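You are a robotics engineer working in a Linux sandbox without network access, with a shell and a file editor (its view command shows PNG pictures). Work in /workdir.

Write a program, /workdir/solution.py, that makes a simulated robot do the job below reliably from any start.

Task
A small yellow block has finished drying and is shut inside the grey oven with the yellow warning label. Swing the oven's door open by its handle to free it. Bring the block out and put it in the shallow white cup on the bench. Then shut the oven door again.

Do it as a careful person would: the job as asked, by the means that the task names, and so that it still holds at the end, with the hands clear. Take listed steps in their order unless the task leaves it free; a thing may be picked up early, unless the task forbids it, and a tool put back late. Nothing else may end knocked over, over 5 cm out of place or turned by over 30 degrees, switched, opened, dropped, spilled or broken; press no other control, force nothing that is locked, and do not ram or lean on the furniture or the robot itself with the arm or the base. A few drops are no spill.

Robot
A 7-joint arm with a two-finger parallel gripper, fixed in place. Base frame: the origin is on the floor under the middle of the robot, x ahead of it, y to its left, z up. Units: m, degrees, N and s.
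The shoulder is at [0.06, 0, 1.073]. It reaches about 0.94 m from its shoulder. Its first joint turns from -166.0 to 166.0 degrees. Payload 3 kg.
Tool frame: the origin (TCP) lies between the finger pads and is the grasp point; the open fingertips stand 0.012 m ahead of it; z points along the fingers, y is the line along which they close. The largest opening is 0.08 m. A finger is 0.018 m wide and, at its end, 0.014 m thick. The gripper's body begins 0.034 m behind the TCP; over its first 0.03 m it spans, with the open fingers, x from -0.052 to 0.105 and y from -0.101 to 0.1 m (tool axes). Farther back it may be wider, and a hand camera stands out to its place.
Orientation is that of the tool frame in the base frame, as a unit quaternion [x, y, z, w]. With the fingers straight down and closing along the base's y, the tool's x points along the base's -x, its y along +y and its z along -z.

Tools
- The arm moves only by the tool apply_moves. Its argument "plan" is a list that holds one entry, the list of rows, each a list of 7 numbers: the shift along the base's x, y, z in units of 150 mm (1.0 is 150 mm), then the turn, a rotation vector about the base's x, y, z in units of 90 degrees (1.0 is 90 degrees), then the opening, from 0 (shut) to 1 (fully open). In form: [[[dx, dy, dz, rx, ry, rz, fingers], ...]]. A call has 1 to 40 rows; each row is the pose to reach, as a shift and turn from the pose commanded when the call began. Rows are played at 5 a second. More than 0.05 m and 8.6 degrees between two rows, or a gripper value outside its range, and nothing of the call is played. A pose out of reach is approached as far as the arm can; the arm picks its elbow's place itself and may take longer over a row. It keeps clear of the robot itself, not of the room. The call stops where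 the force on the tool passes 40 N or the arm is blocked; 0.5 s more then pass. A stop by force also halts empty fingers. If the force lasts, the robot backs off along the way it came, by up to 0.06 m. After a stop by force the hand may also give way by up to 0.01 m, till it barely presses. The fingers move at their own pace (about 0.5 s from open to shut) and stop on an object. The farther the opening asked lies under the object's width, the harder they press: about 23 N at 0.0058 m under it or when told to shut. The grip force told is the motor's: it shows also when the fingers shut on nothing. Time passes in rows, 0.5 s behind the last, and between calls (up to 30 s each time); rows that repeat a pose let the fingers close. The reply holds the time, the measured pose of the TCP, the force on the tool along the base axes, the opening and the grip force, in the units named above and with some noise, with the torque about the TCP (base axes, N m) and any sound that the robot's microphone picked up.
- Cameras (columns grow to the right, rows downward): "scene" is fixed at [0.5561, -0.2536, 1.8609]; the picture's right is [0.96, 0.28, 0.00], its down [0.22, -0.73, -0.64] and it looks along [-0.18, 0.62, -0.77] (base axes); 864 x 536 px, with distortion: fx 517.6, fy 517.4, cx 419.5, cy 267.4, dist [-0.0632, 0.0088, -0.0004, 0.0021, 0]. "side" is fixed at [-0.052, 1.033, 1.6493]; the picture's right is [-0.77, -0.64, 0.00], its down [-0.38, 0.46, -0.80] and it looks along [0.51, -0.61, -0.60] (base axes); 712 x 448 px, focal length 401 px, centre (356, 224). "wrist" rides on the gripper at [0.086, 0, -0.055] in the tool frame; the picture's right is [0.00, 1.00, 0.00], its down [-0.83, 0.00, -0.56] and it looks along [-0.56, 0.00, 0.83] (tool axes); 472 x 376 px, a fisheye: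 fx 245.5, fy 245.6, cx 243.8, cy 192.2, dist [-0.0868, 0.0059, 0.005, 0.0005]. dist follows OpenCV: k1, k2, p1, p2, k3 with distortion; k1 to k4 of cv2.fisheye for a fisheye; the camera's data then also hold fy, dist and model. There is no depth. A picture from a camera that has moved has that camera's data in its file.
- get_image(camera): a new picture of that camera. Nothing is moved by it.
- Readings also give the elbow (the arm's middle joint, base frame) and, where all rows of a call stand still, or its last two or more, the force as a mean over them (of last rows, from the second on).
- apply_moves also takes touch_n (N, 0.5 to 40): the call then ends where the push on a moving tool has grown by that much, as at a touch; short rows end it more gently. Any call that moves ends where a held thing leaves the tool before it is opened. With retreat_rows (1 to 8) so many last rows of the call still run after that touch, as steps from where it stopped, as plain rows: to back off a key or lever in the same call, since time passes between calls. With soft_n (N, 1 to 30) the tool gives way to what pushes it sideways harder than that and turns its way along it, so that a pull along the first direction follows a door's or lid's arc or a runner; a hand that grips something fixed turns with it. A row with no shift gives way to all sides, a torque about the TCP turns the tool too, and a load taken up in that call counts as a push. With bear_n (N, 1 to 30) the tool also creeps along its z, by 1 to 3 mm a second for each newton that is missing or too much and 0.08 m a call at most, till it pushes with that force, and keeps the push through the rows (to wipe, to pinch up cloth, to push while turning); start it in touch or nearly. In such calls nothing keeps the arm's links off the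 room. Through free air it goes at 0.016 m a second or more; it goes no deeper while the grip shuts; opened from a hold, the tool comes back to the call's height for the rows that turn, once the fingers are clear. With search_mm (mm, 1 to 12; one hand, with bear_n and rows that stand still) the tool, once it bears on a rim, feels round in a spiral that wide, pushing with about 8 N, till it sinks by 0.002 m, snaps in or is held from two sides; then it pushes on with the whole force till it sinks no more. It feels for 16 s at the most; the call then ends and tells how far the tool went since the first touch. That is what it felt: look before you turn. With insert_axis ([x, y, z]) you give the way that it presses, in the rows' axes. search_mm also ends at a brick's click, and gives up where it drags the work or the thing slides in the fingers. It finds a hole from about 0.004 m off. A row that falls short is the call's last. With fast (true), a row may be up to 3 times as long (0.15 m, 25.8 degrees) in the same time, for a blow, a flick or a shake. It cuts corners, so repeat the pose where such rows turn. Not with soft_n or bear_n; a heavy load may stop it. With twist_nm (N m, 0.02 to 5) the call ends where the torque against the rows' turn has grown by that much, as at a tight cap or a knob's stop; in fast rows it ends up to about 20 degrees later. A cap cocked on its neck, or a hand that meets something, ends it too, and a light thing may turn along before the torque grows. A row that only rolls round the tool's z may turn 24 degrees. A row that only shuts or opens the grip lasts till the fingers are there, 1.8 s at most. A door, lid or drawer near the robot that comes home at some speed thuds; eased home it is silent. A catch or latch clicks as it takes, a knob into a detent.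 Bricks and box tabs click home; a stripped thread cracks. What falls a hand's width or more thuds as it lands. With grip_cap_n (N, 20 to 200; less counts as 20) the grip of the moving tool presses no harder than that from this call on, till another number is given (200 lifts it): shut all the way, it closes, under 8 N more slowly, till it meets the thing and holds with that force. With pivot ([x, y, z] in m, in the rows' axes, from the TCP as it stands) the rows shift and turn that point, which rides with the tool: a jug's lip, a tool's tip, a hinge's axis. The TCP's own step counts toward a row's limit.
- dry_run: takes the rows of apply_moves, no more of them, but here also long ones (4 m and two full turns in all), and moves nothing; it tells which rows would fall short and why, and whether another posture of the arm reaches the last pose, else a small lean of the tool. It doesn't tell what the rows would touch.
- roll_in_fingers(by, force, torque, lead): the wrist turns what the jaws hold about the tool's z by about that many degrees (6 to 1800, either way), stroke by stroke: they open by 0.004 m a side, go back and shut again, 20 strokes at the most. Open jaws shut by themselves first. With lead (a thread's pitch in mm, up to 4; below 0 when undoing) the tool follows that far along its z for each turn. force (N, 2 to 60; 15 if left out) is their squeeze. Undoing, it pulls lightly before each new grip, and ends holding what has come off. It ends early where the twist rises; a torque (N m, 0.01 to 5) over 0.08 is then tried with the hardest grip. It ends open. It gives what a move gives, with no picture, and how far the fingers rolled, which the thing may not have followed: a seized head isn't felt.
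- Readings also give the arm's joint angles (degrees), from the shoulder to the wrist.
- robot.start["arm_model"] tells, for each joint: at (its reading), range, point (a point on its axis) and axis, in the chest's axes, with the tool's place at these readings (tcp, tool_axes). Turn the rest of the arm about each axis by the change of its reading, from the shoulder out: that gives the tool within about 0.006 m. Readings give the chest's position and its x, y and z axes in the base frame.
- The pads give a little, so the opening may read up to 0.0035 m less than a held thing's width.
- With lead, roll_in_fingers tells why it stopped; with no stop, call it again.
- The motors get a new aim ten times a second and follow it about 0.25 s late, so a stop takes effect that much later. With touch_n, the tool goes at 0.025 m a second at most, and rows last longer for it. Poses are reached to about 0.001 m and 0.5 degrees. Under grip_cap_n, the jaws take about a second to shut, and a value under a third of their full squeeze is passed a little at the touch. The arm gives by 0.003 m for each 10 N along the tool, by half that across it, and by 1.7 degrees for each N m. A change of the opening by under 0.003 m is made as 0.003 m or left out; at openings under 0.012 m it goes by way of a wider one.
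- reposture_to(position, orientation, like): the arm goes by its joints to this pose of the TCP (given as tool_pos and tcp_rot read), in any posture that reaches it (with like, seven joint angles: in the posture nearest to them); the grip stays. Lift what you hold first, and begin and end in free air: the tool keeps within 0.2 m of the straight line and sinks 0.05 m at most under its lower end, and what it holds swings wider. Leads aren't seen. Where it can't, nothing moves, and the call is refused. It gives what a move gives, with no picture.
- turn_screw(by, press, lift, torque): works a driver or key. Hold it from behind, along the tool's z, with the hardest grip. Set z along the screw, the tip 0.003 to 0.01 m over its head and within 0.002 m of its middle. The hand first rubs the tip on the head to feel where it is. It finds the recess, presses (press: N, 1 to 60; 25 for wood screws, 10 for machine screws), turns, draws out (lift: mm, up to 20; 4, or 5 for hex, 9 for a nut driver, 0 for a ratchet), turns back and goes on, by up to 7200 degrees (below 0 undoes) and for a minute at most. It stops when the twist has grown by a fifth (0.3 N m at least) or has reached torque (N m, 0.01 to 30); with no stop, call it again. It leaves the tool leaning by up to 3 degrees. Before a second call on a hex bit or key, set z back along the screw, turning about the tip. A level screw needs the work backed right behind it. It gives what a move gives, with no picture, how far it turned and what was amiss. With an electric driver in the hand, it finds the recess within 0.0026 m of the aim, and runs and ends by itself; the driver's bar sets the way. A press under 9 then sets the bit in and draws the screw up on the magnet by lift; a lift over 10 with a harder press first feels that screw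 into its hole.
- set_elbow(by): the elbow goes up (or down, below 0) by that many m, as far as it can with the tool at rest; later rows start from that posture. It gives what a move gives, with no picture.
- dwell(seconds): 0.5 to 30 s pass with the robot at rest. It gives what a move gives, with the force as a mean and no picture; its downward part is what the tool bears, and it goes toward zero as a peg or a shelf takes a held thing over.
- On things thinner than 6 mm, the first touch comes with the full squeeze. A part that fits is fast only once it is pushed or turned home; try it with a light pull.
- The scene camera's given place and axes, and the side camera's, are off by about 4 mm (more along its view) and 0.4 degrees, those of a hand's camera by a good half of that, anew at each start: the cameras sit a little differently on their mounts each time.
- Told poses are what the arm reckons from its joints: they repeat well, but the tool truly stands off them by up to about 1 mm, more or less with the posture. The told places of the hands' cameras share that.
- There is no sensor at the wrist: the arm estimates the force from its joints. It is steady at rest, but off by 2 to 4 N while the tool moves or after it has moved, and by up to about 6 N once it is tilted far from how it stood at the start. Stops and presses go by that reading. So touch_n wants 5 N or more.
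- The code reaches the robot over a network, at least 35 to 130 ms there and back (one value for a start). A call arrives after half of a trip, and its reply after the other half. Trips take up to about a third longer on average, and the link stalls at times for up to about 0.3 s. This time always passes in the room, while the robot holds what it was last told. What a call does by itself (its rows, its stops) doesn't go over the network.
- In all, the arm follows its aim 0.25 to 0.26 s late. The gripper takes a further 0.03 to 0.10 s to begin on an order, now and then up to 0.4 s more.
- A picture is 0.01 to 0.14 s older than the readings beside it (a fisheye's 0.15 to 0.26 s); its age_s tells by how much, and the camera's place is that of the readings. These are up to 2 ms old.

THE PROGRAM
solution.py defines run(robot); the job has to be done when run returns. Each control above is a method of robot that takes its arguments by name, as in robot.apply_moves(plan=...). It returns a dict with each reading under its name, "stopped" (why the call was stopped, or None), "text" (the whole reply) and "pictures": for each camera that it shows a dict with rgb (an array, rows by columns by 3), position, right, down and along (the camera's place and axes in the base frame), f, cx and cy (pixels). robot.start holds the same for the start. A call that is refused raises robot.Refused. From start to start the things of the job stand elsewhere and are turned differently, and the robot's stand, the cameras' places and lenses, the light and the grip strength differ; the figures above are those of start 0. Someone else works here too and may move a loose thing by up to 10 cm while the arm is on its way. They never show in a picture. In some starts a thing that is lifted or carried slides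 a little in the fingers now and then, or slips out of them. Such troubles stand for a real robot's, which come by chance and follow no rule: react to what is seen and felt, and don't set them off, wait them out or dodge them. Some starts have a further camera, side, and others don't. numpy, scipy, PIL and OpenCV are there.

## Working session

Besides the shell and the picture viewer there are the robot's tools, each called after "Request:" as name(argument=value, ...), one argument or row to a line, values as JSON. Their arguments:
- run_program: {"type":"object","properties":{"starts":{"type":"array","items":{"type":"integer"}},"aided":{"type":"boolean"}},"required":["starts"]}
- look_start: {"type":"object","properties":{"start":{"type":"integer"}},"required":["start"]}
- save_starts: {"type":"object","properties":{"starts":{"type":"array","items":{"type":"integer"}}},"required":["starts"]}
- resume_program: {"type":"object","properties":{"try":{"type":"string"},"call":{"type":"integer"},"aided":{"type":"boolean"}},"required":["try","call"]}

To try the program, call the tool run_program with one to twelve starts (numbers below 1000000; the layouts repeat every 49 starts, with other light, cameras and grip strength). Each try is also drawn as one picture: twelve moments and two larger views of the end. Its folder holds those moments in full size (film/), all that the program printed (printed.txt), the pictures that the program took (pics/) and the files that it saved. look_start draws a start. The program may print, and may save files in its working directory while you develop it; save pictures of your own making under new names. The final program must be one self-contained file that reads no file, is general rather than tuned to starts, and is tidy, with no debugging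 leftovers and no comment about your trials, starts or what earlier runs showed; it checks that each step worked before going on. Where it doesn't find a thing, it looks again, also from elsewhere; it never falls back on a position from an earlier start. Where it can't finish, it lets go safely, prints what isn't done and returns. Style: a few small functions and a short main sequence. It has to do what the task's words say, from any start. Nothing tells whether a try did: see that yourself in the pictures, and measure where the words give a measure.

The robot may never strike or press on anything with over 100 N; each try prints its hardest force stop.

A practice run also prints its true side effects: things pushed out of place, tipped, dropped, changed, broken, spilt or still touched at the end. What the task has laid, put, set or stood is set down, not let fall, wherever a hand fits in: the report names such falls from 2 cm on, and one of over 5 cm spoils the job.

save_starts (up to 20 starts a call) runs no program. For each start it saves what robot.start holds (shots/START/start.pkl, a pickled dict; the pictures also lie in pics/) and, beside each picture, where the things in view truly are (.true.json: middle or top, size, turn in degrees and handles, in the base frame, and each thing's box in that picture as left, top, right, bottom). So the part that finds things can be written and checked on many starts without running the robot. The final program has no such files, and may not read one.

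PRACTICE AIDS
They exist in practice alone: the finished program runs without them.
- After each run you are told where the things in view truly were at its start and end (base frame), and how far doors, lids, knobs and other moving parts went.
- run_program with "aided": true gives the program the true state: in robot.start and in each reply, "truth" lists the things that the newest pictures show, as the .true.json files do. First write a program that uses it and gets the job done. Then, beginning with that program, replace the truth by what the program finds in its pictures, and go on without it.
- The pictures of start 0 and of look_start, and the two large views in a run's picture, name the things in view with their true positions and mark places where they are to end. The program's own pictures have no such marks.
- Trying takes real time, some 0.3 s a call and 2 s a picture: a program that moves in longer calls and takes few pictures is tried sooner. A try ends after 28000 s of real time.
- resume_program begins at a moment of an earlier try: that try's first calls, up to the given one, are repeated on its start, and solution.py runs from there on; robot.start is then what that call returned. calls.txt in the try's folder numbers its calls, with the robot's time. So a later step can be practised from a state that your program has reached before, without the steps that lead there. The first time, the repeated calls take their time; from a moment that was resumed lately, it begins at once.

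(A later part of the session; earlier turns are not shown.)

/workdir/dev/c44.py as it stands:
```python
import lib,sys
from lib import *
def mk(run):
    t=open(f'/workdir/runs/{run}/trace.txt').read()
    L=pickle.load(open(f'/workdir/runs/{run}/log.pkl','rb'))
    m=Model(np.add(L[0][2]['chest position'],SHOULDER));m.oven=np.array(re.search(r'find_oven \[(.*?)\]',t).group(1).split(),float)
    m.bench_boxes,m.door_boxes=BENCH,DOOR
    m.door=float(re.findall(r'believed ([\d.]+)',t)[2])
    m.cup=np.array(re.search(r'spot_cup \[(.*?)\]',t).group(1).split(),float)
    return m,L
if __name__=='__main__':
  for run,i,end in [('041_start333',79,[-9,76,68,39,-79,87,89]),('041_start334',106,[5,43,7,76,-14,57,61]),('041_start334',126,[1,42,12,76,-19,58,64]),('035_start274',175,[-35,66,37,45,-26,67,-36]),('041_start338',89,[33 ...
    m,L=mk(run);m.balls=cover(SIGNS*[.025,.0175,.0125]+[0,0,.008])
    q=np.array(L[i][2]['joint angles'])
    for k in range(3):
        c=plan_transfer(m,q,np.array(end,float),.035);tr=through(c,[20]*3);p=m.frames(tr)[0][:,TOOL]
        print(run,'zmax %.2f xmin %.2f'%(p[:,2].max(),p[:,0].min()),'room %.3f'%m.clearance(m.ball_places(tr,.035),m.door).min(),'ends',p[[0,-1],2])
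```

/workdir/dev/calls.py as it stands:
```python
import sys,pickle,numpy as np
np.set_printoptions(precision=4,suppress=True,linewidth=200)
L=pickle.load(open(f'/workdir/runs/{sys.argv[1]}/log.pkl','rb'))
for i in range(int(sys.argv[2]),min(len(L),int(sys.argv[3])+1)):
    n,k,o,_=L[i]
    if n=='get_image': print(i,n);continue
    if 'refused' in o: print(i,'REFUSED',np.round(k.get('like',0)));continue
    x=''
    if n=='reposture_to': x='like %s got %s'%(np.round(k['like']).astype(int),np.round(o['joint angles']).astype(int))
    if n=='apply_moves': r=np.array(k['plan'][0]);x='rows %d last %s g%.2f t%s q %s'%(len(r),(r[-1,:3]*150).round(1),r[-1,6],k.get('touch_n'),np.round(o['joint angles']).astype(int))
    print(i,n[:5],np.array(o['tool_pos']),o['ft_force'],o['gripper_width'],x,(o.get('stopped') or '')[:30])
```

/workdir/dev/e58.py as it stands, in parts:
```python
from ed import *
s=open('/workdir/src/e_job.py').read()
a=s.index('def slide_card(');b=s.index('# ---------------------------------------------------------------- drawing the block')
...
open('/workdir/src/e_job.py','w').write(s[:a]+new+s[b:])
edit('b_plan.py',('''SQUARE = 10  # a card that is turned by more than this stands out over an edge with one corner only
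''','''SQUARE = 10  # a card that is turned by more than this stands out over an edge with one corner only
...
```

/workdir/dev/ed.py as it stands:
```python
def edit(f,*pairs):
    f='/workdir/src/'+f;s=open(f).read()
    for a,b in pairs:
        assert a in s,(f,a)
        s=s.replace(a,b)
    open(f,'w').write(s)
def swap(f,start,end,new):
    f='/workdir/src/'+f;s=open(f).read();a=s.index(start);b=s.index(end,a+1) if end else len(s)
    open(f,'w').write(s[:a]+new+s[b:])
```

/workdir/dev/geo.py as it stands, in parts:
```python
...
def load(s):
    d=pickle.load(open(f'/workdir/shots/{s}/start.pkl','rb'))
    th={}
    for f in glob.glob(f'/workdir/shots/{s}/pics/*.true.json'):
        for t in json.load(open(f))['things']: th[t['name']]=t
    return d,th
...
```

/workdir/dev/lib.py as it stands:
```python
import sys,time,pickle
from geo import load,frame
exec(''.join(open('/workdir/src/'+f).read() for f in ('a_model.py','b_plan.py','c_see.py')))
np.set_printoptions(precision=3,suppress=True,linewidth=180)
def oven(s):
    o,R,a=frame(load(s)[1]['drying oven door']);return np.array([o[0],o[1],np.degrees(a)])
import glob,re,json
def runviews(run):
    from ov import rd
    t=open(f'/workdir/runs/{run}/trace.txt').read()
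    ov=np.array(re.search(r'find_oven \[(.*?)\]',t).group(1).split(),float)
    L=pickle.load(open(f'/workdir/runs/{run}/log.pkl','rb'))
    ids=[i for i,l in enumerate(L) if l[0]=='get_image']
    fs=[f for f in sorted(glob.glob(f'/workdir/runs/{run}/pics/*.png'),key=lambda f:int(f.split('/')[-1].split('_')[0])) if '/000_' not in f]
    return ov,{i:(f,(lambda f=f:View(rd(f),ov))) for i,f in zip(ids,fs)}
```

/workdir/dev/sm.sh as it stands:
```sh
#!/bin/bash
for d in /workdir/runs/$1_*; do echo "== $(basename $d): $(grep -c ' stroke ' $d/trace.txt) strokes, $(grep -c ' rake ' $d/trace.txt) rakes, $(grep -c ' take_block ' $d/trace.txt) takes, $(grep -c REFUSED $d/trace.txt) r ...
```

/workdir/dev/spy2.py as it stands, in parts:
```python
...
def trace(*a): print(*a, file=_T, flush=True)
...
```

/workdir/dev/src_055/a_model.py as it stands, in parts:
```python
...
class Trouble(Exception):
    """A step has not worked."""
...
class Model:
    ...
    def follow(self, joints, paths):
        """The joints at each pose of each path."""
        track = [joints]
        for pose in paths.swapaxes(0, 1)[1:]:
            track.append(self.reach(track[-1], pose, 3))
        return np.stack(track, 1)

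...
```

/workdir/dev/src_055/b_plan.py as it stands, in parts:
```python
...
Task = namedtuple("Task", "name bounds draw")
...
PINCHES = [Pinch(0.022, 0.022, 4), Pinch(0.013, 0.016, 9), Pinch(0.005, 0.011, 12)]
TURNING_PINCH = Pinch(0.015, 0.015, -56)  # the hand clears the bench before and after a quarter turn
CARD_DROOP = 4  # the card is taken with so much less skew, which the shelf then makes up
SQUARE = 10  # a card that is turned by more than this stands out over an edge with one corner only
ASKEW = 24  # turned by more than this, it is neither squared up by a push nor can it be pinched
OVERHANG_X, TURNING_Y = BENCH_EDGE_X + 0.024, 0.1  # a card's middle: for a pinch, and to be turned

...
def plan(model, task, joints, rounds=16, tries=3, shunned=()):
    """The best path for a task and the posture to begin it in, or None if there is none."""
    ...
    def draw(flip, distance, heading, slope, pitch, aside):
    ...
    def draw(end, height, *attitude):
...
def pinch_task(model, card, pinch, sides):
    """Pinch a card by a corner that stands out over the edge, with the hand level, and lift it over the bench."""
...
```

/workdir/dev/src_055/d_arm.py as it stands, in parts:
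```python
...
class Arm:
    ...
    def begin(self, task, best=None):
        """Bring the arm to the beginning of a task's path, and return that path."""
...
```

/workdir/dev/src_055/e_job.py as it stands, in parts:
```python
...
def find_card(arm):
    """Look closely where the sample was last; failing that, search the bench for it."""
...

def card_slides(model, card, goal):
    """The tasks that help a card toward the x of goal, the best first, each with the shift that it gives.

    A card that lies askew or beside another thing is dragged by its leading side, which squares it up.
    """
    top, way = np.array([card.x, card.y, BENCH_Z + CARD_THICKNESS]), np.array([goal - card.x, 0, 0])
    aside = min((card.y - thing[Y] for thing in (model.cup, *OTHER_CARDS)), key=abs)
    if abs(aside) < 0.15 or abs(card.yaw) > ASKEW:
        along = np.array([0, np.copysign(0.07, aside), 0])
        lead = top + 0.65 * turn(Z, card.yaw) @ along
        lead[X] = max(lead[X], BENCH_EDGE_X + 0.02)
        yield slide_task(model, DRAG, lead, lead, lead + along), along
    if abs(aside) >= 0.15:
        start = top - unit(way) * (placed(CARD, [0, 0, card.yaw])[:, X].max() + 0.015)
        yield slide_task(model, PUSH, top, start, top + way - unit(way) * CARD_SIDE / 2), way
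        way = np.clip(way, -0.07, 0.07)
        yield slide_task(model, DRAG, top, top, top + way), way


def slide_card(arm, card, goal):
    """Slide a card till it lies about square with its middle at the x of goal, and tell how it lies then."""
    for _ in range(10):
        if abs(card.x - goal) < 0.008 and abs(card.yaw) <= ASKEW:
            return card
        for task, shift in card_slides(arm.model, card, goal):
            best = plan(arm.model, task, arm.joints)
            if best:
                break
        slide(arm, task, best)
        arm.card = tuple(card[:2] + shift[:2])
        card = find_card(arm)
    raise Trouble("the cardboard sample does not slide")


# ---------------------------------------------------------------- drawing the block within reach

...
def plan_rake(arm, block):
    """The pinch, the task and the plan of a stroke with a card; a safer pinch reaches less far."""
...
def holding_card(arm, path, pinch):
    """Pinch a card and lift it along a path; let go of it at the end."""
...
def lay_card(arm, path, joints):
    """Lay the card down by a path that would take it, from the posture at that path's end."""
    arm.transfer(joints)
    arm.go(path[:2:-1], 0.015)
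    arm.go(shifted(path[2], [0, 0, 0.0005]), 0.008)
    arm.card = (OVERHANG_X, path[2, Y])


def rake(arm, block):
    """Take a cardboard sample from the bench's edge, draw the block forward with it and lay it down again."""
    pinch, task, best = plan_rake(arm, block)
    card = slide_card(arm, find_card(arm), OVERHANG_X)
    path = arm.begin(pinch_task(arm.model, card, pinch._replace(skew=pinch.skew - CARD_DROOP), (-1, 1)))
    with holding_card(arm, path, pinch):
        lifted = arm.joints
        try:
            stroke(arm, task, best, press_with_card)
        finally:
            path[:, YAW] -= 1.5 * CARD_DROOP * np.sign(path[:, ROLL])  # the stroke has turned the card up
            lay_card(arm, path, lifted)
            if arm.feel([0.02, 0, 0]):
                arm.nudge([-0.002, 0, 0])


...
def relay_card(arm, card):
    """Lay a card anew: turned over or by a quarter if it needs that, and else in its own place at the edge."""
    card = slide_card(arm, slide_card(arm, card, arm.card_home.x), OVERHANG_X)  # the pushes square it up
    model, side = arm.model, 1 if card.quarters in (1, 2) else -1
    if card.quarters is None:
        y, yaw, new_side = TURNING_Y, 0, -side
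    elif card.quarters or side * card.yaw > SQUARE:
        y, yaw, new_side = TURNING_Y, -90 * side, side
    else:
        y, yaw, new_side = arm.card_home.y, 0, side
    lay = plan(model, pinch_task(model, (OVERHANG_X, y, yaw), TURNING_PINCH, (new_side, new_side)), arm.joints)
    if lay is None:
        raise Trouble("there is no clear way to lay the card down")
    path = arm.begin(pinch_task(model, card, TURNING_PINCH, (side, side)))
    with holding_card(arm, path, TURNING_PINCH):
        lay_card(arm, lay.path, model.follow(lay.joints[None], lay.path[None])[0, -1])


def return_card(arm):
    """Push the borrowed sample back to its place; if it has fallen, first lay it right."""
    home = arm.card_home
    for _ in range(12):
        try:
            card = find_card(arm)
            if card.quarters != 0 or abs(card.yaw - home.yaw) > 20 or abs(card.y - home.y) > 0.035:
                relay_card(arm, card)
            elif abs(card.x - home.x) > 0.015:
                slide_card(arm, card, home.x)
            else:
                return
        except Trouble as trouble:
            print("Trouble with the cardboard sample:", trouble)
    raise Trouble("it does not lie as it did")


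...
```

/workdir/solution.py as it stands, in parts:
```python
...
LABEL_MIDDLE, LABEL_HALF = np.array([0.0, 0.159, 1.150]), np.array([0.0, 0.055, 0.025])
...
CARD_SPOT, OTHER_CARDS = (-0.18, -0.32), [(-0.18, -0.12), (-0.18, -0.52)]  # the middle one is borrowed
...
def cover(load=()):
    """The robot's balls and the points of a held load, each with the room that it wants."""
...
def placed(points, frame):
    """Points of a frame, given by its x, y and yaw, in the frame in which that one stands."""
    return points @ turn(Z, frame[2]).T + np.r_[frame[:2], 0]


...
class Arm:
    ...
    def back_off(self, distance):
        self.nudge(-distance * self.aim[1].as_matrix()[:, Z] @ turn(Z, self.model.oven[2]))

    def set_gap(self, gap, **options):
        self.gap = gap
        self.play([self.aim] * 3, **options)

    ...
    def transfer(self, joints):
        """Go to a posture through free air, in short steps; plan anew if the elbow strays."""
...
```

Request:
run_program(
  starts=[375,380,103,25,32,589,599,600],
)

```text
start 375: the program ran to its end; ended at 433 s after 200 calls; force stops 0; side effects: none; picture: runs/055_start375/film.png
truly, at the start (base frame, m): drying oven door middle [0.819, 0.152, 1.073], turned to 0.0 degrees (shut 0.0, open 110.0); glue cup top [0.715, 0.455, 0.804], turned -91.0 degrees
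truly, at the end (base frame, m): drying oven door middle [0.819, 0.152, 1.073], turned to -0.0 degrees (shut 0.0, open 110.0); glue block middle [0.715, 0.453, 0.816], turned 44.0 degrees; glue cup top [0.715, 0.455, 0.804], turned -91.0 degrees; board sample middle [0.637, -0.381, 0.802], turned -90.0 degrees; pressure gauge needle middle [0.776, -0.365, 0.875], turned to -0.0 degrees (shut 0.0, open 270.0); pump button middle [0.794, -0.48, 0.895], slid to -0.0 (shut 0.0, open 0.003); gauge zero button middle [0.794, -0.54, 0.895], slid to -0.0 (shut 0.0, open 0.003); board sample middle [0.638, -0.18, 0.802], turned -90.0 degrees; board sample middle [0.638, -0.58, 0.802], turned -90.0 degrees; sample clamp ring middle [0.938, -0.48, 1.042], slid to 0.0 (shut 0.0, open 0.042); sample clamp lever middle [0.975, -0.48, 1.232], turned to 0.0 degrees (shut 0.0, open 80.0)
truly, parts that move: drying oven door turns from 0 (shut) to 110 (open) degrees: 0 at the start, 0 to 104.8 on the way, -0 at the end; drying oven power switch turns from -12 (shut) to 12 (open) degrees: -12 at the start, -12 to -12 on the way, -12 at the end; sample balance side door slides from 0 (shut) to 108 (open) mm: 0 at the start, 0 to 0 on the way, 0 at the end; sample balance tare button slides from 0 (shut) to 2 (open) mm: -0 at the start, -0 to -0 on the way, -0 at the end; sample clamp lever turns from 0 (shut) to 80 (open) degrees: 0 at the start, 0 to 0 on the way, 0 at the end; sample clamp ring slides from 0 (shut) to 42 (open) mm: 0 at the start, 0 to 0 on the way, 0 at the end; pump button slides from 0 (shut) to 3 (open) mm: -0 at the start, -0 to -0 on the way, -0 at the end; pressure gauge needle turns from 0 (shut) to 270 (open) degrees: -0 at the start, -0 to -0 on the way, -0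 at the end
The block lies in the cup and the oven is shut.

start 380: the program ran to its end; ended at 1782 s after 824 calls; force stops 6, the hardest at 40 N; side effects: none; picture: runs/055_start380/film.png
truly, at the start (base frame, m): drying oven door middle [0.869, 0.102, 1.073], turned to 0.0 degrees (shut 0.0, open 110.0); glue cup top [0.663, 0.422, 0.804], turned 8.0 degrees
truly, at the end (base frame, m): drying oven door middle [0.869, 0.102, 1.073], turned to -0.0 degrees (shut 0.0, open 110.0); glue block middle [0.663, 0.416, 0.816], turned 29.0 degrees; glue cup top [0.664, 0.419, 0.804], turned 8.0 degrees; board sample middle [0.69, -0.43, 0.802], turned -90.0 degrees; pressure gauge needle middle [0.826, -0.415, 0.875], turned to -0.0 degrees (shut 0.0, open 270.0); pump button middle [0.844, -0.53, 0.895], slid to -0.0 (shut 0.0, open 0.003); board sample middle [0.688, -0.23, 0.802], turned -90.0 degrees; board sample middle [0.688, -0.63, 0.802], turned -90.0 degrees; board strength tester power switch middle [0.842, -0.655, 0.894], turned to -12.0 degrees (shut -12.0, open 12.0); sample clamp ring middle [0.988, -0.53, 1.042], slid to 0.0 (shut 0.0, open 0.042); sample clamp lever middle [1.025, -0.53, 1.232], turned to 0.0 degrees (shut 0.0, open 80.0)
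truly, parts that move: drying oven door turns from 0 (shut) to 110 (open) degrees: 0 at the start, 0 to 104.3 on the way, -0 at the end; small made-up carton front flap turns from 0 (shut) to 150 (open) degrees: 100 at the start, 100 to 100 on the way, 100 at the end; drying oven power switch turns from -12 (shut) to 12 (open) degrees: -12 at the start, -12 to -12 on the way, -12 at the end; small made-up carton right flap turns from 0 (shut) to 150 (open) degrees: 100 at the start, 100 to 100 on the way, 100 at the end; sample balance side door slides from 0 (shut) to 108 (open) mm: 0 at the start, 0 to 0 on the way, 0 at the end; sample balance tare button slides from 0 (shut) to 2 (open) mm: -0 at the start, -0 to -0 on the way, -0 at the end; pressure gauge needle turns from 0 (shut) to 270 (open) degrees: -0 at the start, -0 to -0 on the way, -0 at the end; small made-up carton left flap turns from 0 (shut) to 150 (open) degrees: 100 at the start, 100 to 100 on the way, 100 at the end
Trouble with the block: the arm was stopped on its way: the held thing left the tool; the commanded pose is now the measured one
Trouble with the block: the arm was stopped on its way: stopped in row 6: the held thing left the tool; the commanded pose is now the measured one
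The block has slipped from the fingers.
The block lies in the cup and the oven is shut.
Trouble with the cardboard sample: the arm was stopped on its way: stopped in row 10: the force on the tool passed its limit at 40 N (the readings are from after the stop); the commanded pose is now the measured one
Trouble with the cardboard sample: the arm was stopped on its way: stopped in row 13: the force on the tool changed by as much as was asked; the commanded pose now lies on the row's line, as far along as the tool got
Trouble with the cardboard sample: the arm was stopped on its way: stopped in row 9: the force on the tool passed its limit at 40 N (the readings are from after the stop); the commanded pose is now the measured one
Trouble with the cardboard sample: the arm was stopped on its way: stopped in row 14: the force on the tool passed its limit at 40 N (the readings are from after the stop); the commanded pose is now the measured one
Trouble with the cardboard sample: the arm was stopped on its way: stopped in row 12: the force on the tool passed its limit at 40 N (the readings are from after the stop); the commanded pose is now the measured one
Trouble with the cardboard sample: the arm was stopped on its way: stopped in row 11: the force on the tool passed its limit at 40 N (the readings are from after the stop); the commanded pose is now the measured one
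Trouble with the cardboard sample: the arm was stopped on its way: stopped in row 9: the force on the tool changed by as much as was asked; the commanded pose now lies on the row's line, as far along as the tool got
Trouble with the cardboard sample: the arm was stopped on its way: stopped in row 8: the force on the tool passed its limit at 40 N (the readings are from after the stop); the commanded pose is now the measured one
Trouble with the cardboard sample: the arm was stopped on its way: stopped in row 14: the force on the tool changed by as much as was asked; the commanded pose now lies on the row's line, as far along as the tool got
Not done: put the cardboard sample back (it does not lie as it did).

start 103: the program ran to its end; ended at 792 s after 365 calls; force stops 0; side effects: none; picture: runs/055_start103/film.png
truly, at the start (base frame, m): drying oven door middle [0.869, 0.202, 1.073], turned to 0.0 degrees (shut 0.0, open 110.0); glue cup top [0.648, 0.496, 0.804], turned -154.0 degrees
truly, at the end (base frame, m): drying oven door middle [0.869, 0.202, 1.073], turned to 0.0 degrees (shut 0.0, open 110.0); glue block middle [0.647, 0.494, 0.816], turned -10.0 degrees; glue cup top [0.648, 0.496, 0.804], turned -154.0 degrees; board sample middle [0.685, -0.329, 0.802], turned -90.0 degrees; pressure gauge needle middle [0.826, -0.315, 0.875], turned to -0.0 degrees (shut 0.0, open 270.0); pump button middle [0.844, -0.43, 0.895], slid to -0.0 (shut 0.0, open 0.003); gauge zero button middle [0.844, -0.49, 0.895], slid to -0.0 (shut 0.0, open 0.003); board sample middle [0.688, -0.53, 0.802], turned -90.0 degrees; board sample middle [0.688, -0.13, 0.802], turned -90.0 degrees; sample clamp ring middle [0.988, -0.43, 1.042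], slid to 0.0 (shut 0.0, open 0.042); sample clamp lever middle [1.025, -0.43, 1.232], turned to 0.0 degrees (shut 0.0, open 80.0)
truly, parts that move: drying oven door turns from 0 (shut) to 110 (open) degrees: 0 at the start, 0 to 105.6 on the way, 0 at the end; small made-up carton front flap turns from 0 (shut) to 150 (open) degrees: 100 at the start, 100 to 100 on the way, 100 at the end; drying oven power switch turns from -12 (shut) to 12 (open) degrees: -12 at the start, -12 to -12 on the way, -12 at the end; sample balance side door slides from 0 (shut) to 108 (open) mm: 0 at the start, 0 to 0 on the way, 0 at the end; sample balance tare button slides from 0 (shut) to 2 (open) mm: -0 at the start, -0 to -0 on the way, -0 at the end; sample clamp lever turns from 0 (shut) to 80 (open) degrees: 0 at the start, 0 to 0 on the way, 0 at the end; sample clamp ring slides from 0 (shut) to 42 (open) mm: 0 at the start, 0 to 0 on the way, 0 at the end; pressure gauge needle turns from 0 (shut) to 270 (open) degrees: -0 at the start, -0 to -0 on the way, -0 at the end
Trouble with the block: the arm was stopped on its way: the held thing left the tool; the commanded pose is now the measured one
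Trouble with the block: the arm was stopped on its way: the held thing left the tool; the commanded pose is now the measured one
Trouble with the block: the arm was stopped on its way: the held thing left the tool; the commanded pose is now the measured one
The block lies in the cup and the oven is shut.

start 25: the program ran to its end; ended at 663 s after 312 calls; force stops 0; side effects: none; picture: runs/055_start25/film.png
truly, at the start (base frame, m): drying oven door middle [0.869, 0.102, 1.073], turned to 0.0 degrees (shut 0.0, open 110.0); glue cup top [0.795, 0.286, 0.804], turned 83.0 degrees
truly, at the end (base frame, m): drying oven door middle [0.869, 0.102, 1.073], turned to -0.0 degrees (shut 0.0, open 110.0); glue block middle [0.8, 0.287, 0.816], turned -159.0 degrees; glue cup top [0.795, 0.286, 0.804], turned 83.0 degrees; board sample middle [0.69, -0.437, 0.802], turned -90.0 degrees; pressure gauge needle middle [0.826, -0.415, 0.875], turned to -0.0 degrees (shut 0.0, open 270.0); pump button middle [0.844, -0.53, 0.895], slid to -0.0 (shut 0.0, open 0.003); board sample middle [0.688, -0.63, 0.802], turned -90.0 degrees; board sample middle [0.688, -0.23, 0.802], turned -90.0 degrees; sample clamp ring middle [0.988, -0.53, 1.042], slid to 0.0 (shut 0.0, open 0.042); sample clamp lever middle [1.025, -0.53, 1.232], turned to 0.0 degrees (shut 0.0, open 80.0)
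truly, parts that move: drying oven door turns from 0 (shut) to 110 (open) degrees: 0 at the start, 0 to 105.6 on the way, -0 at the end; small made-up carton front flap turns from 0 (shut) to 150 (open) degrees: 100 at the start, 100 to 100 on the way, 100 at the end; drying oven power switch turns from -12 (shut) to 12 (open) degrees: -12 at the start, -12 to -12 on the way, -12 at the end; sample balance side door slides from 0 (shut) to 108 (open) mm: 0 at the start, 0 to 0 on the way, 0 at the end; sample balance tare button slides from 0 (shut) to 2 (open) mm: -0 at the start, -0 to -0 on the way, -0 at the end; pressure gauge needle turns from 0 (shut) to 270 (open) degrees: -0 at the start, -0 to -0 on the way, -0 at the end; sample clamp lever turns from 0 (shut) to 80 (open) degrees: 0 at the start, 0 to 0 on the way, 0 at the end; sample clamp ring slides from 0 (shut) to 42 (open) mm: 0 at the start, 0 to 0 on the way, 0 at the end
Trouble with the block: the arm does not take a posture to draw the block forward
Trouble with the block: the block is not where it was
Trouble with the block: the block is not where it was
The block lies in the cup and the oven is shut.

start 32: the program ran to its end; ended at 484 s after 225 calls; force stops 0; side effects: none; picture: runs/055_start32/film.png
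truly, at the start (base frame, m): drying oven door middle [0.819, 0.152, 1.073], turned to 0.0 degrees (shut 0.0, open 110.0); glue cup top [0.715, 0.455, 0.804], turned -91.0 degrees
truly, at the end (base frame, m): drying oven door middle [0.819, 0.152, 1.073], turned to -0.0 degrees (shut 0.0, open 110.0); glue block middle [0.718, 0.452, 0.816], turned 39.0 degrees; glue cup top [0.715, 0.455, 0.804], turned -91.0 degrees; board sample middle [0.637, -0.383, 0.802], turned -91.0 degrees; pressure gauge needle middle [0.776, -0.365, 0.875], turned to -0.0 degrees (shut 0.0, open 270.0); pump button middle [0.794, -0.48, 0.895], slid to -0.0 (shut 0.0, open 0.003); gauge zero button middle [0.794, -0.54, 0.895], slid to -0.0 (shut 0.0, open 0.003); board sample middle [0.638, -0.58, 0.802], turned -90.0 degrees; board sample middle [0.638, -0.18, 0.802], turned -90.0 degrees; board strength tester power switch middle [0.793, -0.605, 0.894], turned to -12.0 degrees (shut -12.0, open 12.0); sample clamp ring middle [0.938, -0.48, 1.042], slid to 0.0 (shut 0.0, open 0.042)
truly, parts that move: drying oven door turns from 0 (shut) to 110 (open) degrees: 0 at the start, 0 to 105.3 on the way, -0 at the end; drying oven power switch turns from -12 (shut) to 12 (open) degrees: -12 at the start, -12 to -12 on the way, -12 at the end; sample balance side door slides from 0 (shut) to 108 (open) mm: 0 at the start, 0 to 0 on the way, 0 at the end; sample balance tare button slides from 0 (shut) to 2 (open) mm: -0 at the start, -0 to -0 on the way, -0 at the end; sample clamp ring slides from 0 (shut) to 42 (open) mm: 0 at the start, 0 to 0 on the way, 0 at the end; pump button slides from 0 (shut) to 3 (open) mm: -0 at the start, -0 to -0 on the way, -0 at the end; board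 strength tester power switch turns from -12 (shut) to 12 (open) degrees: -12 at the start, -12 to -12 on the way, -12 at the end; pressure gauge needle turns from 0 (shut) to 270 (open) degrees: -0 at the start, -0 to -0 on the way, -0 at the end
Trouble with the block: the arm was stopped on its way: stopped in row 7: the held thing left the tool; the commanded pose is now the measured one
The block has slipped from the fingers.
The block lies in the cup and the oven is shut.

start 589: the program ran to its end; ended at 467 s after 209 calls; force stops 0; side effects: none; picture: runs/055_start589/film.png
truly, at the start (base frame, m): drying oven door middle [0.869, 0.152, 1.073], turned to 0.0 degrees (shut 0.0, open 110.0); glue cup top [0.802, 0.45, 0.804], turned 108.0 degrees
truly, at the end (base frame, m): drying oven door middle [0.869, 0.152, 1.073], turned to 0.0 degrees (shut 0.0, open 110.0); glue block middle [0.8, 0.448, 0.816], turned 19.0 degrees; glue cup top [0.802, 0.45, 0.804], turned 108.0 degrees; board sample middle [0.686, -0.381, 0.802], turned -91.0 degrees; pressure gauge needle middle [0.826, -0.365, 0.875], turned to -0.0 degrees (shut 0.0, open 270.0); pump button middle [0.844, -0.48, 0.895], slid to -0.0 (shut 0.0, open 0.003); gauge zero button middle [0.844, -0.54, 0.895], slid to -0.0 (shut 0.0, open 0.003); board sample middle [0.688, -0.18, 0.802], turned -90.0 degrees; board sample middle [0.688, -0.58, 0.802], turned -90.0 degrees; sample clamp ring middle [0.988, -0.48, 1.042], slid to 0.0 (shut 0.0, open 0.042); sample clamp lever middle [1.025, -0.48, 1.232], turned to 0.0 degrees (shut 0.0, open 80.0)
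truly, parts that move: drying oven door turns from 0 (shut) to 110 (open) degrees: 0 at the start, 0 to 104.2 on the way, 0 at the end; small made-up carton front flap turns from 0 (shut) to 150 (open) degrees: 100 at the start, 100 to 100 on the way, 100 at the end; drying oven power switch turns from -12 (shut) to 12 (open) degrees: -12 at the start, -12 to -12 on the way, -12 at the end; sample balance side door slides from 0 (shut) to 108 (open) mm: 0 at the start, 0 to 0 on the way, 0 at the end; sample balance tare button slides from 0 (shut) to 2 (open) mm: -0 at the start, -0 to -0 on the way, -0 at the end; sample clamp lever turns from 0 (shut) to 80 (open) degrees: 0 at the start, 0 to 0 on the way, 0 at the end; sample clamp ring slides from 0 (shut) to 42 (open) mm: 0 at the start, 0 to 0 on the way, 0 at the end; pressure gauge needle turns from 0 (shut) to 270 (open) degrees: -0 at the start, -0 to -0 on the way, -0 at the end
The block lies in the cup and the oven is shut.

start 599: the program ran to its end; ended at 429 s after 205 calls; force stops 0; side effects: none; picture: runs/055_start599/film.png
truly, at the start (base frame, m): drying oven door middle [0.869, 0.202, 1.073], turned to 0.0 degrees (shut 0.0, open 110.0); glue cup top [0.74, 0.425, 0.804], turned -79.0 degrees
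truly, at the end (base frame, m): drying oven door middle [0.869, 0.202, 1.073], turned to 0.0 degrees (shut 0.0, open 110.0); glue block middle [0.741, 0.425, 0.816], turned 120.0 degrees; glue cup top [0.741, 0.425, 0.804], turned -79.0 degrees; board sample middle [0.689, -0.329, 0.802], turned -90.0 degrees; pressure gauge needle middle [0.826, -0.315, 0.875], turned to -0.0 degrees (shut 0.0, open 270.0); pump button middle [0.844, -0.43, 0.895], slid to -0.0 (shut 0.0, open 0.003); board sample middle [0.688, -0.13, 0.802], turned -90.0 degrees; board sample middle [0.688, -0.53, 0.802], turned -90.0 degrees; board strength tester power switch middle [0.843, -0.555, 0.894], turned to -12.0 degrees (shut -12.0, open 12.0); sample clamp ring middle [0.988, -0.43, 1.042], slid to 0.0 (shut 0.0, open 0.042); sample clamp lever middle [1.025, -0.43, 1.232], turned to 0.0 degrees (shut 0.0, open 80.0)
truly, parts that move: drying oven door turns from 0 (shut) to 110 (open) degrees: 0 at the start, 0 to 104.9 on the way, 0 at the end; small made-up carton front flap turns from 0 (shut) to 150 (open) degrees: 100 at the start, 100 to 100 on the way, 100 at the end; drying oven power switch turns from -12 (shut) to 12 (open) degrees: -12 at the start, -12 to -12 on the way, -12 at the end; sample balance side door slides from 0 (shut) to 108 (open) mm: 0 at the start, 0 to 0 on the way, 0 at the end; sample balance tare button slides from 0 (shut) to 2 (open) mm: -0 at the start, -0 to -0 on the way, -0 at the end; sample clamp lever turns from 0 (shut) to 80 (open) degrees: 0 at the start, 0 to 0 on the way, 0 at the end; small made-up carton left flap turns from 0 (shut) to 150 (open) degrees: 100 at the start, 100 to 100 on the way, 100 at the end; small made-up carton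 right flap turns from 0 (shut) to 150 (open) degrees: 100 at the start, 100 to 100 on the way, 100 at the end
The block lies in the cup and the oven is shut.

start 600: the program ran to its end; ended at 454 s after 211 calls; force stops 0; side effects: none; picture: runs/055_start600/film.png
truly, at the start (base frame, m): drying oven door middle [0.819, 0.152, 1.073], turned to 0.0 degrees (shut 0.0, open 110.0); glue cup top [0.63, 0.514, 0.804], turned -11.0 degrees
truly, at the end (base frame, m): drying oven door middle [0.819, 0.152, 1.073], turned to -0.0 degrees (shut 0.0, open 110.0); glue block middle [0.632, 0.515, 0.816], turned -139.0 degrees; glue cup top [0.63, 0.514, 0.804], turned -11.0 degrees; board sample middle [0.636, -0.381, 0.802], turned -90.0 degrees; pressure gauge needle middle [0.776, -0.365, 0.875], turned to -0.0 degrees (shut 0.0, open 270.0); pump button middle [0.794, -0.48, 0.895], slid to -0.0 (shut 0.0, open 0.003); gauge zero button middle [0.794, -0.54, 0.895], slid to -0.0 (shut 0.0, open 0.003); board sample middle [0.638, -0.18, 0.802], turned -90.0 degrees; board sample middle [0.638, -0.58, 0.802], turned -90.0 degrees; sample clamp lever middle [0.975, -0.48, 1.232], turned to 0.0 degrees (shut 0.0, open 80.0)
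truly, parts that move: drying oven door turns from 0 (shut) to 110 (open) degrees: 0 at the start, 0 to 104.2 on the way, -0 at the end; drying oven power switch turns from -12 (shut) to 12 (open) degrees: -12 at the start, -12 to -12 on the way, -12 at the end; sample balance side door slides from 0 (shut) to 108 (open) mm: 0 at the start, 0 to 0 on the way, 0 at the end; sample balance tare button slides from 0 (shut) to 2 (open) mm: -0 at the start, -0 to -0 on the way, -0 at the end; sample clamp lever turns from 0 (shut) to 80 (open) degrees: 0 at the start, 0 to 0 on the way, 0 at the end; pressure gauge needle turns from 0 (shut) to 270 (open) degrees: -0 at the start, -0 to -0 on the way, -0 at the end; pump button slides from 0 (shut) to 3 (open) mm: -0 at the start, -0 to -0 on the way, -0 at the end; gauge zero button slides from 0 (shut) to 3 (open) mm: -0 at the start, -0 to -0 on the way, -0 at the end
The block lies in the cup and the oven is shut.
```

```bash
cd /workdir/dev; sed 's/np.float64//g; s/np.int64//g; s/array//g' ../runs/055_start380/trace.txt | grep -v "place to look" | awk '$1>=0' | sed -E 's/([0-9]\.[0-9]{3})[0-9]+/\1/g; s/stopped in row ([0-9]+): the force on the tool (passed|changed)[^[]*/r\1 \2 /' | grep -A200 "spot_door.*believed 0.0" | tail -n +3 | grep -n "spot_card\|take the card\|passed\|STOP.* 12 " | cut -c1-130 | tail -42
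```

```text
122:426 spot_card Card(x=(-0.155), y=(0.195), yaw=(-31.628), quarters=None) 0.0s
125:  STOP 433 apply_moves 20 r12 passed [0.5, 0.3, 1.0] 0.0
126:434 slide TROUBLE the arm was stopped on its way: r12 passed 
127:434 relay_card TROUBLE the arm was stopped on its way: r12 passed 
128:439 spot_card Card(x=(-0.154), y=(0.227), yaw=(-30.744), quarters=None) 0.0s
132:452 spot_card Card(x=(-0.151), y=(0.177), yaw=(-30.475), quarters=None) 0.0s
135:  STOP 459 apply_moves 20 r11 passed [0.0, 0.6, 2.1] 0.0
136:460 slide TROUBLE the arm was stopped on its way: r11 passed 
137:460 relay_card TROUBLE the arm was stopped on its way: r11 passed 
138:465 spot_card Card(x=(-0.149), y=(0.199), yaw=(-29.972), quarters=None) 0.0s
142:478 spot_card Card(x=(-0.141), y=(0.250), yaw=(-29.468), quarters=None) 0.0s
146:491 spot_card Card(x=(-0.143), y=(0.196), yaw=(-28.982), quarters=None) 0.0s
150:504 spot_card Card(x=(-0.136), y=(0.250), yaw=(-28.382), quarters=None) 0.0s
156:517 spot_card Card(x=(-0.132), y=(0.233), yaw=(-28.391), quarters=None) 0.0s
160:530 spot_card Card(x=(-0.135), y=(0.179), yaw=(-27.984), quarters=None) 0.0s
164:543 spot_card Card(x=(-0.125), y=(0.233), yaw=(-27.545), quarters=None) 0.0s
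168:556 spot_card Card(x=(-0.128), y=(0.177), yaw=(-27.304), quarters=None) 0.0s
172:569 spot_card Card(x=(-0.118), y=(0.231), yaw=(-26.758), quarters=None) 0.0s
176:582 spot_card Card(x=(-0.120), y=(0.177), yaw=(-26.519), quarters=None) 0.0s
180:595 spot_card Card(x=(-0.112), y=(0.231), yaw=(-25.727), quarters=None) 0.0s
184:608 spot_card Card(x=(-0.114), y=(0.176), yaw=(-25.793), quarters=None) 0.0s
187:  STOP 615 apply_moves 20 r8 passed [2.3, -0.3, 0.3] 0.0
188:616 slide TROUBLE the arm was stopped on its way: r8 passed 
189:616 relay_card TROUBLE the arm was stopped on its way: r8 passed 
190:621 spot_card Card(x=(-0.109), y=(0.186), yaw=(-25.538), quarters=None) 0.0s
196:634 spot_card Card(x=(-0.104), y=(0.231), yaw=(-24.862), quarters=None) 0.0s
200:647 spot_card Card(x=(-0.105), y=(0.178), yaw=(-24.473), quarters=None) 0.0s
204:660 spot_card Card(x=(-0.098), y=(0.230), yaw=(-24.143), quarters=None) 0.0s
208:673 spot_card Card(x=(-0.102), y=(0.177), yaw=(-24.197), quarters=None) 0.1s
212:686 spot_card Card(x=(-0.100), y=(0.231), yaw=(-23.634), quarters=None) 0.0s
217:699 spot_card Card(x=(-0.150), y=(0.233), yaw=(-23.715), quarters=None) 0.0s
221:712 spot_card Card(x=(-0.187), y=(0.221), yaw=(-17.440), quarters=None) 0.0s
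225:725 spot_card Card(x=(-0.161), y=(0.229), yaw=(-10.038), quarters=None) 0.0s
229:738 spot_card Card(x=(-0.258), y=(0.225), yaw=(-0.106), quarters=None) 0.0s
230:738 plan ('take the card', ((0.9), [1.0], [-89, 60, 46, 129, 56, 57, -69])) 1.1s
231:738 plan ('take the card', ((0.6), [-1.0], [33, 50, 17, 113, -84, 106, 74])) 1.0s
233:761 spot_card Card(x=(-0.251), y=(0.097), yaw=(-0.322), quarters=(0)) 0.0s
237:774 spot_card Card(x=(-0.169), y=(0.098), yaw=(-0.310), quarters=(0)) 0.0s
241:787 spot_card Card(x=(-0.258), y=(0.099), yaw=(-0.017), quarters=(0)) 0.0s
242:787 plan ('take the card', ((1.2), [-1.0], [-8, 41, -14, 135, -143, 80, 94])) 0.9s
243:787 plan ('take the card', ((0.7), [-1.0], [-14, 61, 48, 130, -115, 128, 75])) 1.0s
245:811 spot_card Card(x=(-0.251), y=(-0.319), yaw=(-0.190), quarters=(0)) 0.0s
```

```bash
cd /workdir/dev; cat > dr.py <<'E'
import glob,re,pickle,sys,numpy as np
for d in sorted(sum([glob.glob(f'/workdir/runs/{r}_*') for r in sys.argv[1:]],[])):
    try: t=open(d+'/trace.txt').read()
    except: continue
    t=t.replace('np.float64','').replace('array','')
    L=pickle.load(open(d+'/log.pkl','rb'))
    out=[]
    for m in re.finditer(r"(\d+) plan \('slide a thing along the bench', \(\([\d.]+\), \[([^\]]*)\], \[([^\]]*)\]",t):
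        n=[round(float(x)) for x in m.group(2).split(',')]
        if n[0]<30: continue
        i=int(m.group(1))
        while not (L[i][0]=='apply_moves' and L[i][1].get('touch_n')==20): 
            i+=1
            if i>=len(L): break
        if i>=len(L): continue
        o=L[i][2]; r=np.array(L[i][1]['plan'][0])[-1,:3]*150
        st=o.get('stopped') or ''
        out.append(f"{i}{n} dy{r[1]:.0f} F{np.round(o['ft_force']).astype(int).tolist()}{' STOP40' if 'limit' in st else ' TOUCH' if st else ''}")
    if out: print(d.split('/')[-1],'; '.join(out))
E
python dr.py 050 051 055; python calls.py 055_start380 430 434 | cut -c1-150
```

```text
050_start12 131[30, 25, 1] dy-0 F[3, -1, 6]
050_start37 135[30, 25, 1] dy-1 F[3, -3, 6]
051_start1 130[30, 25, -12, 1] dy2 F[4, 1, 4]
051_start29 139[30, 25, 3, 0] dy49 F[1, -2, 6]
051_start32 134[30, 25, 3, 0] dy1 F[2, 0, 6]; 376[30, 24, 4, 1] dy-70 F[0, 4, 9]
055_start380 225[30, 25, 0, 1] dy70 F[0, -3, 5]; 238[30, 25, 0, 0] dy-69 F[1, 4, 10]; 251[30, 25, 0, 1] dy70 F[-1, 1, 1] STOP40; 264[30, 25, -1, 1] dy70 F[-1, -1, 4] TOUCH; 277[30, 25, 1, 0] dy-69 F[1, -1, 1]; 290[30, 25, 0, 1] dy71 F[0, -5, 6]; 303[30, 25, 1, 0] dy-70 F[-1, 4, 8]; 316[30, 25, 0, 1] dy70 F[-1, -3, 8]; 329[30, 25, 1, 0] dy-70 F[-1, 2, 5]; 342[30, 25, 1, 1] dy70 F[1, -4, 6]; 355[30, 25, 0, 0] dy-70 F[1, 1, 2] STOP40; 368[30, 25, 1, 0] dy-70 F[1, 0, 3] STOP40; 381[30, 25, 1, 1] dy70 F[0, -4, 6]; 394[30, 25, 0, 0] dy-69 F[2, 0, 2]; 407[30, 25, 2, 1] dy70 F[0, -4, 7]; 420[30, 25, 0, 0] dy-69 F[0, 2, 7]; 433[30, 25, 21, 1] dy69 F[0, 0, 1] STOP40; 446[30, 25, 0, 0] dy-70 F[0, 3, 6]; 459[30, 25, 27, 1] dy71 F[0, 1, 2] STOP40; 472[30, 25, 29, 1] dy71 F[1, -2, 7]; 485[30, 25, 1, 0] dy-69 F[1, 2, 8]; 498[30, 5, 35, 1] dy70 F[1, -3, 6]; 511[30, 25, 1, 0] dy-71 F[1, 2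, 6] TOUCH; 524[30, 25, 0, 0] dy-70 F[2, 2, 8]; 537[30, 5, 42, 1] dy70 F[2, -4, 7]; 550[30, 25, 0, 0] dy-70 F[2, 3, 10]; 563[30, 5, 47, 1] dy70 F[0, -2, 9]; 576[30, 25, 0, 0] dy-70 F[1, 2, 9]; 589[30, 5, 52, 1] dy70 F[2, -5, 9]; 602[30, 25, 0, 0] dy-71 F[1, 4, 8]; 615[30, 5, 55, 1] dy70 F[2, 0, 0] STOP40; 628[33, 5, 57, 1] dy70 F[0, 0, 5] TOUCH; 641[30, 25, -1, 0] dy-70 F[1, 3, 9]; 654[34, 5, 57, 1] dy71 F[1, -4, 9]; 667[30, 25, -2, 0] dy-70 F[2, 3, 9]; 680[30, 5, 62, 0] dy71 F[2, -4, 9]; 693[30, 25, 0, 0] dy-0 F[4, -1, 5]
430 repos [0.738  0.1213 0.8918] [1.1, -0.5, -0.4] 0.0 like [-18  46  44  93 -68  69 -34] got [-20  47  46  92 -69  71 -33] 
431 apply [0.737  0.1217 0.8255] [0.8, -0.6, -0.6] 0.0 rows 4 last [ -0.6   0.3 -66.3] g0.01 t12 q [-16  53  42  91 -73  67 -30] 
432 apply [0.7368 0.1227 0.8216] [-0.3, -0.1, -0.1] 0.0 rows 5 last [ 0.  0. -8.] g0.01 t5 q [-16  53  41  91 -73  67 -29] stopped in row 5: the force
433 apply [0.7382 0.1644 0.8218] [0.5, 0.3, 1.0] 0.0 rows 14 last [ 0.8 68.9 -2.5] g0.01 t20 q [-11  55  41  87 -72  69 -28] stopped in row 12: the fo
434 apply [0.7381 0.163  0.8917] [-0.3, -0.2, -2.6] 0.0 rows 7 last [ 0.  0. 70.] g0.01 tNone q [-13  48  43  89 -67  72 -32] 
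```

```bash
cd /workdir/dev; cat > c59.py <<'E'
from c44 import *
for run in ('050_start1','051_start29','051_start32'):
  m,L=mk(run)
  q0=np.array(L[30][2]['joint angles']) if 'joint angles' in L[30][2] else np.array(L[31][2]['joint angles'])
  f=lambda c,s,p=TURNING_PINCH:(lambda r:'%.1f'%r.cost if r else '-')(plan(m,pinch_task(m,c,p,(s,s)),q0,rounds=8,tries=1))
  print(run,m.door,'lay (side+1,side-1): flip',[[f((OVERHANG_X,y,0),s) for s in (1,-1)] for y in (.1,.17)],'quarter',[[f((OVERHANG_X,y,-90*s),s) for s in (1,-1)] for y in (.1,.17)],'home',[f((OVERHANG_X,-.32,0),s) for s in (1,-1)])
  print('  turning pinch',{(y,a):[f((OVERHANG_X,y,a),s) for s in (1,-1)] for y in (.08,.22) for a in (30,44,-44,-30)})
  if run=='050_start1': print('  rake pinch',{(y,a):[f((OVERHANG_X,y,a),s,PINCHES[2]._replace(skew=8)) for s in (1,-1)] for y in (.08,.22) for a in (20,27,35,44,-44,-38,-30)})
E
python c59.py
```

```text
050_start1 105.0 lay (side+1,side-1): flip [['-', '1.1'], ['-', '1.1']] quarter [['0.9', '-'], ['0.8', '-']] home ['1.6', '-']
  turning pinch {(0.08, 30): ['1.3', '1.2'], (0.08, 44): ['-', '1.9'], (0.08, -44): ['-', '2.3'], (0.08, -30): ['-', '-'], (0.22, 30): ['0.7', '0.8'], (0.22, 44): ['1.6', '1.0'], (0.22, -44): ['1.9', '1.1'], (0.22, -30): ['2.6', '2.4']}
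  rake pinch {(0.08, 20): ['-', '-'], (0.08, 27): ['-', '-'], (0.08, 35): ['-', '-'], (0.08, 44): ['1.8', '-'], (0.08, -44): ['1.1', '-'], (0.08, -38): ['0.7', '-'], (0.08, -30): ['0.8', '-'], (0.22, 20): ['-', '2.8'], (0.22, 27): ['-', '2.0'], (0.22, 35): ['-', '1.4'], (0.22, 44): ['1.7', '5.7'], (0.22, -44): ['1.0', '-'], (0.22, -38): ['0.6', '-'], (0.22, -30): ['0.5', '-']}
051_start29 105.0 lay (side+1,side-1): flip [['-', '1.2'], ['-', '1.1']] quarter [['1.0', '-'], ['0.9', '-']] home ['-', '-']
  turning pinch {(0.08, 30): ['2.8', '2.3'], (0.08, 44): ['2.4', '5.4'], (0.08, -44): ['2.3', '5.2'], (0.08, -30): ['2.9', '3.2'], (0.22, 30): ['1.2', '1.2'], (0.22, 44): ['2.8', '2.1'], (0.22, -44): ['2.6', '2.3'], (0.22, -30): ['1.9', '3.1']}
051_start32 105.0 lay (side+1,side-1): flip [['-', '1.1'], ['-', '1.0']] quarter [['0.9', '-'], ['0.8', '-']] home ['1.2', '-']
  turning pinch {(0.08, 30): ['2.3', '1.8'], (0.08, 44): ['4.2', '-'], (0.08, -44): ['-', '-'], (0.08, -30): ['-', '-'], (0.22, 30): ['1.0', '0.9'], (0.22, 44): ['1.7', '1.3'], (0.22, -44): ['1.9', '1.4'], (0.22, -30): ['3.4', '2.9']}
```

```bash
cd /workdir/dev; cat > e59.py <<'E'
from ed import *
old=open('/workdir/dev/src_054/e_job.py').read()
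a=old.index('def slide_card(');b=old.index('# ---------------------------------------------------------------- drawing the block')
swap('e_job.py','def card_slides(','# ---------------------------------------------------------------- drawing the block',old[a:b])
edit('b_plan.py',('''ASKEW = 24  # turned by more than this, it is neither squared up by a push nor can it be pinched
''',''))
edit('e_job.py',
('''def rake(arm, block):
    """Take a cardboard sample from the bench's edge, draw the block forward with it and lay it down again."""
    pinch, task, best = plan_rake(arm, block)
    card = slide_card(arm, find_card(arm), OVERHANG_X)
    path = arm.begin(pinch_task(arm.model, card, pinch._replace(skew=pinch.skew - CARD_DROOP), (-1, 1)))
''','''def carry_card(arm, card, side, y, yaw, new_side):
    """Pinch a card with the hand rolled to one side, and lay it square at the edge, turned as asked."""
    model = arm.model
    lay = plan(model, pinch_task(model, (OVERHANG_X, y, yaw), TURNING_PINCH, (new_side, new_side)), arm.joints)
    if lay is None:
        raise Trouble("there is no clear way to lay the card down")
    path = arm.begin(pinch_task(model, card, TURNING_PINCH, (side, side)))
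    with holding_card(arm, path, TURNING_PINCH):
        lay_card(arm, lay.path, model.follow(lay.joints[None], lay.path[None])[0, -1])


def reach_for_card(arm, pinch):
    """The path that takes the card, with the arm at its beginning. A card that lies too askew is laid anew."""
    for side, yaw in ((1, -90), (-1, 0), (1, -90)):
        card = slide_card(arm, find_card(arm), OVERHANG_X)
        task = pinch_task(arm.model, card, pinch, (-1, 1))
        best = plan(arm.model, task, arm.joints)
        if best:
            return arm.begin(task, best)
        if plan(arm.model, pinch_task(arm.model, card, TURNING_PINCH, (side, side)), arm.joints):
            carry_card(arm, card, side, TURNING_Y, yaw, side)
    raise Trouble("there is no clear way to take the card")


def rake(arm, block):
    """Take a cardboard sample from the bench's edge, draw the block forward with it and lay it down again."""
    pinch, task, best = plan_rake(arm, block)
    path = reach_for_card(arm, pinch._replace(skew=pinch.skew - CARD_DROOP))
'''))
swap('e_job.py','''    model, side = arm.model, 1 if card.quarters''','def return_card','''    side = 1 if card.quarters in (1, 2) else -1
    if card.quarters is None:
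        carry_card(arm, card, side, TURNING_Y, 0, -side)
    elif card.quarters or side * card.yaw > SQUARE:
        carry_card(arm, card, side, TURNING_Y, -90 * side, side)
    else:
        carry_card(arm, card, side, arm.card_home.y, 0, side)


''')
E
python e59.py; cat > c60.py <<'E'
from c44 import *
for run in ('050_start1','051_start29','051_start32'):
  m,L=mk(run)
  q0=np.array(L[30][2]['joint angles']) if 'joint angles' in L[30][2] else np.array(L[31][2]['joint angles'])
  f=lambda c,s,p=TURNING_PINCH:(lambda r:'%.1f'%r.cost if r else '-')(plan(m,pinch_task(m,c,p,(s,s)),q0,rounds=8,tries=1))
  for door in (105,90):
    m.door=door
    print(run,door,{y:[[f((OVERHANG_X,y,0),s,p._replace(skew=p.skew-4)) for s in (1,-1)] for p in PINCHES[::2]] for y in (.04,.1,.14)})
E
python c60.py; grep -n "def relay_card" -A14 ../src/e_job.py
```

```text
050_start1 105 {0.04: [['-', '-'], ['-', '-']], 0.1: [['2.4', '-'], ['1.4', '-']], 0.14: [['1.9', '2.1'], ['1.1', '-']]}
050_start1 90 {0.04: [['-', '-'], ['-', '-']], 0.1: [['-', '-'], ['-', '-']], 0.14: [['2.0', '2.1'], ['1.1', '-']]}
051_start29 105 {0.04: [['-', '5.2'], ['-', '2.6']], 0.1: [['-', '2.6'], ['2.2', '2.1']], 0.14: [['2.8', '2.8'], ['2.1', '2.4']]}
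051_start29 90 {0.04: [['-', '-'], ['-', '-']], 0.1: [['-', '-'], ['-', '5.9']], 0.14: [['2.5', '3.3'], ['2.2', '-']]}
051_start32 105 {0.04: [['-', '3.1'], ['-', '4.3']], 0.1: [['2.3', '-'], ['2.3', '3.7']], 0.14: [['1.8', '2.4'], ['1.4', '7.2']]}
051_start32 90 {0.04: [['-', '-'], ['-', '-']], 0.1: [['-', '-'], ['-', '-']], 0.14: [['1.8', '2.4'], ['1.4', '-']]}
422:def relay_card(arm, card):
423-    """Lay a card anew: turned over or by a quarter if it needs that, and else in its own place at the edge."""
424-    card = slide_card(arm, slide_card(arm, card, arm.card_home.x), OVERHANG_X)  # the pushes square it up
425-    side = 1 if card.quarters in (1, 2) else -1
426-    if card.quarters is None:
427-        carry_card(arm, card, side, TURNING_Y, 0, -side)
428-    elif card.quarters or side * card.yaw > SQUARE:
429-        carry_card(arm, card, side, TURNING_Y, -90 * side, side)
430-    else:
431-        carry_card(arm, card, side, arm.card_home.y, 0, side)
432-
433-
434-def return_card(arm):
435-    """Push the borrowed sample back to its place; if it has fallen, first lay it right."""
436-    home = arm.card_home
```

```bash
cd /workdir/dev; cat > e60.py <<'E'
from ed import *
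edit('b_plan.py',('BENCH_EDGE_X + 0.024, 0.1 ','BENCH_EDGE_X + 0.024, 0.14 '))
edit('e_job.py',
('''    model = arm.model
    for _ in range(8):
        if abs(card.x - goal)''','''    model = arm.model
    neighbours = [model.cup, *OTHER_CARDS] + [placed(LABEL_MIDDLE, [0, 0, model.door])] * int(model.door > 45)
    for _ in range(8):
        if abs(card.x - goal)'''),
('''for thing in (model.cup, *OTHER_CARDS)), key=abs)''','''for thing in neighbours), key=abs)'''))
E
python e60.py; cat > x_drop3.py <<'E'


_stroke = stroke
def stroke(arm, task, best, press):
    if press is press_with_card and not hasattr(arm, 'lost'):
        arm.lost = True
        y, yaw = {1: (0.2, 42), 2: (0.09, 30), 0: (0.06, -30)}[int(abs(arm.model.oven[0]) * 20 + 0.5 + abs(arm.model.oven[1]) * 20 + 0.5) % 3]
        y, yaw = [(0.2, 42), (0.09, 30), (0.07, 0), (0.22, -44)][int(arm.model.cup[Y] * 100) % 4]
        print('drop at', y, yaw)
        balls, arm.model.balls = arm.model.balls, cover()
        t = pinch_task(arm.model, (OVERHANG_X, y, yaw), PINCHES[1]._replace(skew=5), (1, 1))
        pose = lambda s: (t.draw(s)[0][:, -1:] + np.array([0, 0, 0.02, 0, 0, 0, 0, 0]), 0.0 * s)
        p = plan(arm.model, Task('x', [(1, 1)], pose), arm.joints)
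        arm.model.balls = balls
        arm.transfer(p.joints)
        arm.set_gap(0.03); arm.back_off(0.04); arm.set_gap(0)
        raise Trouble('forced drop')
    return _stroke(arm, task, best, press)
E
cd ..; cat src/*.py dev/spy2.py dev/x_drop3.py > solution.py; python -c "import ast;ast.parse(open('solution.py').read())"
```

```text
(no output)
```

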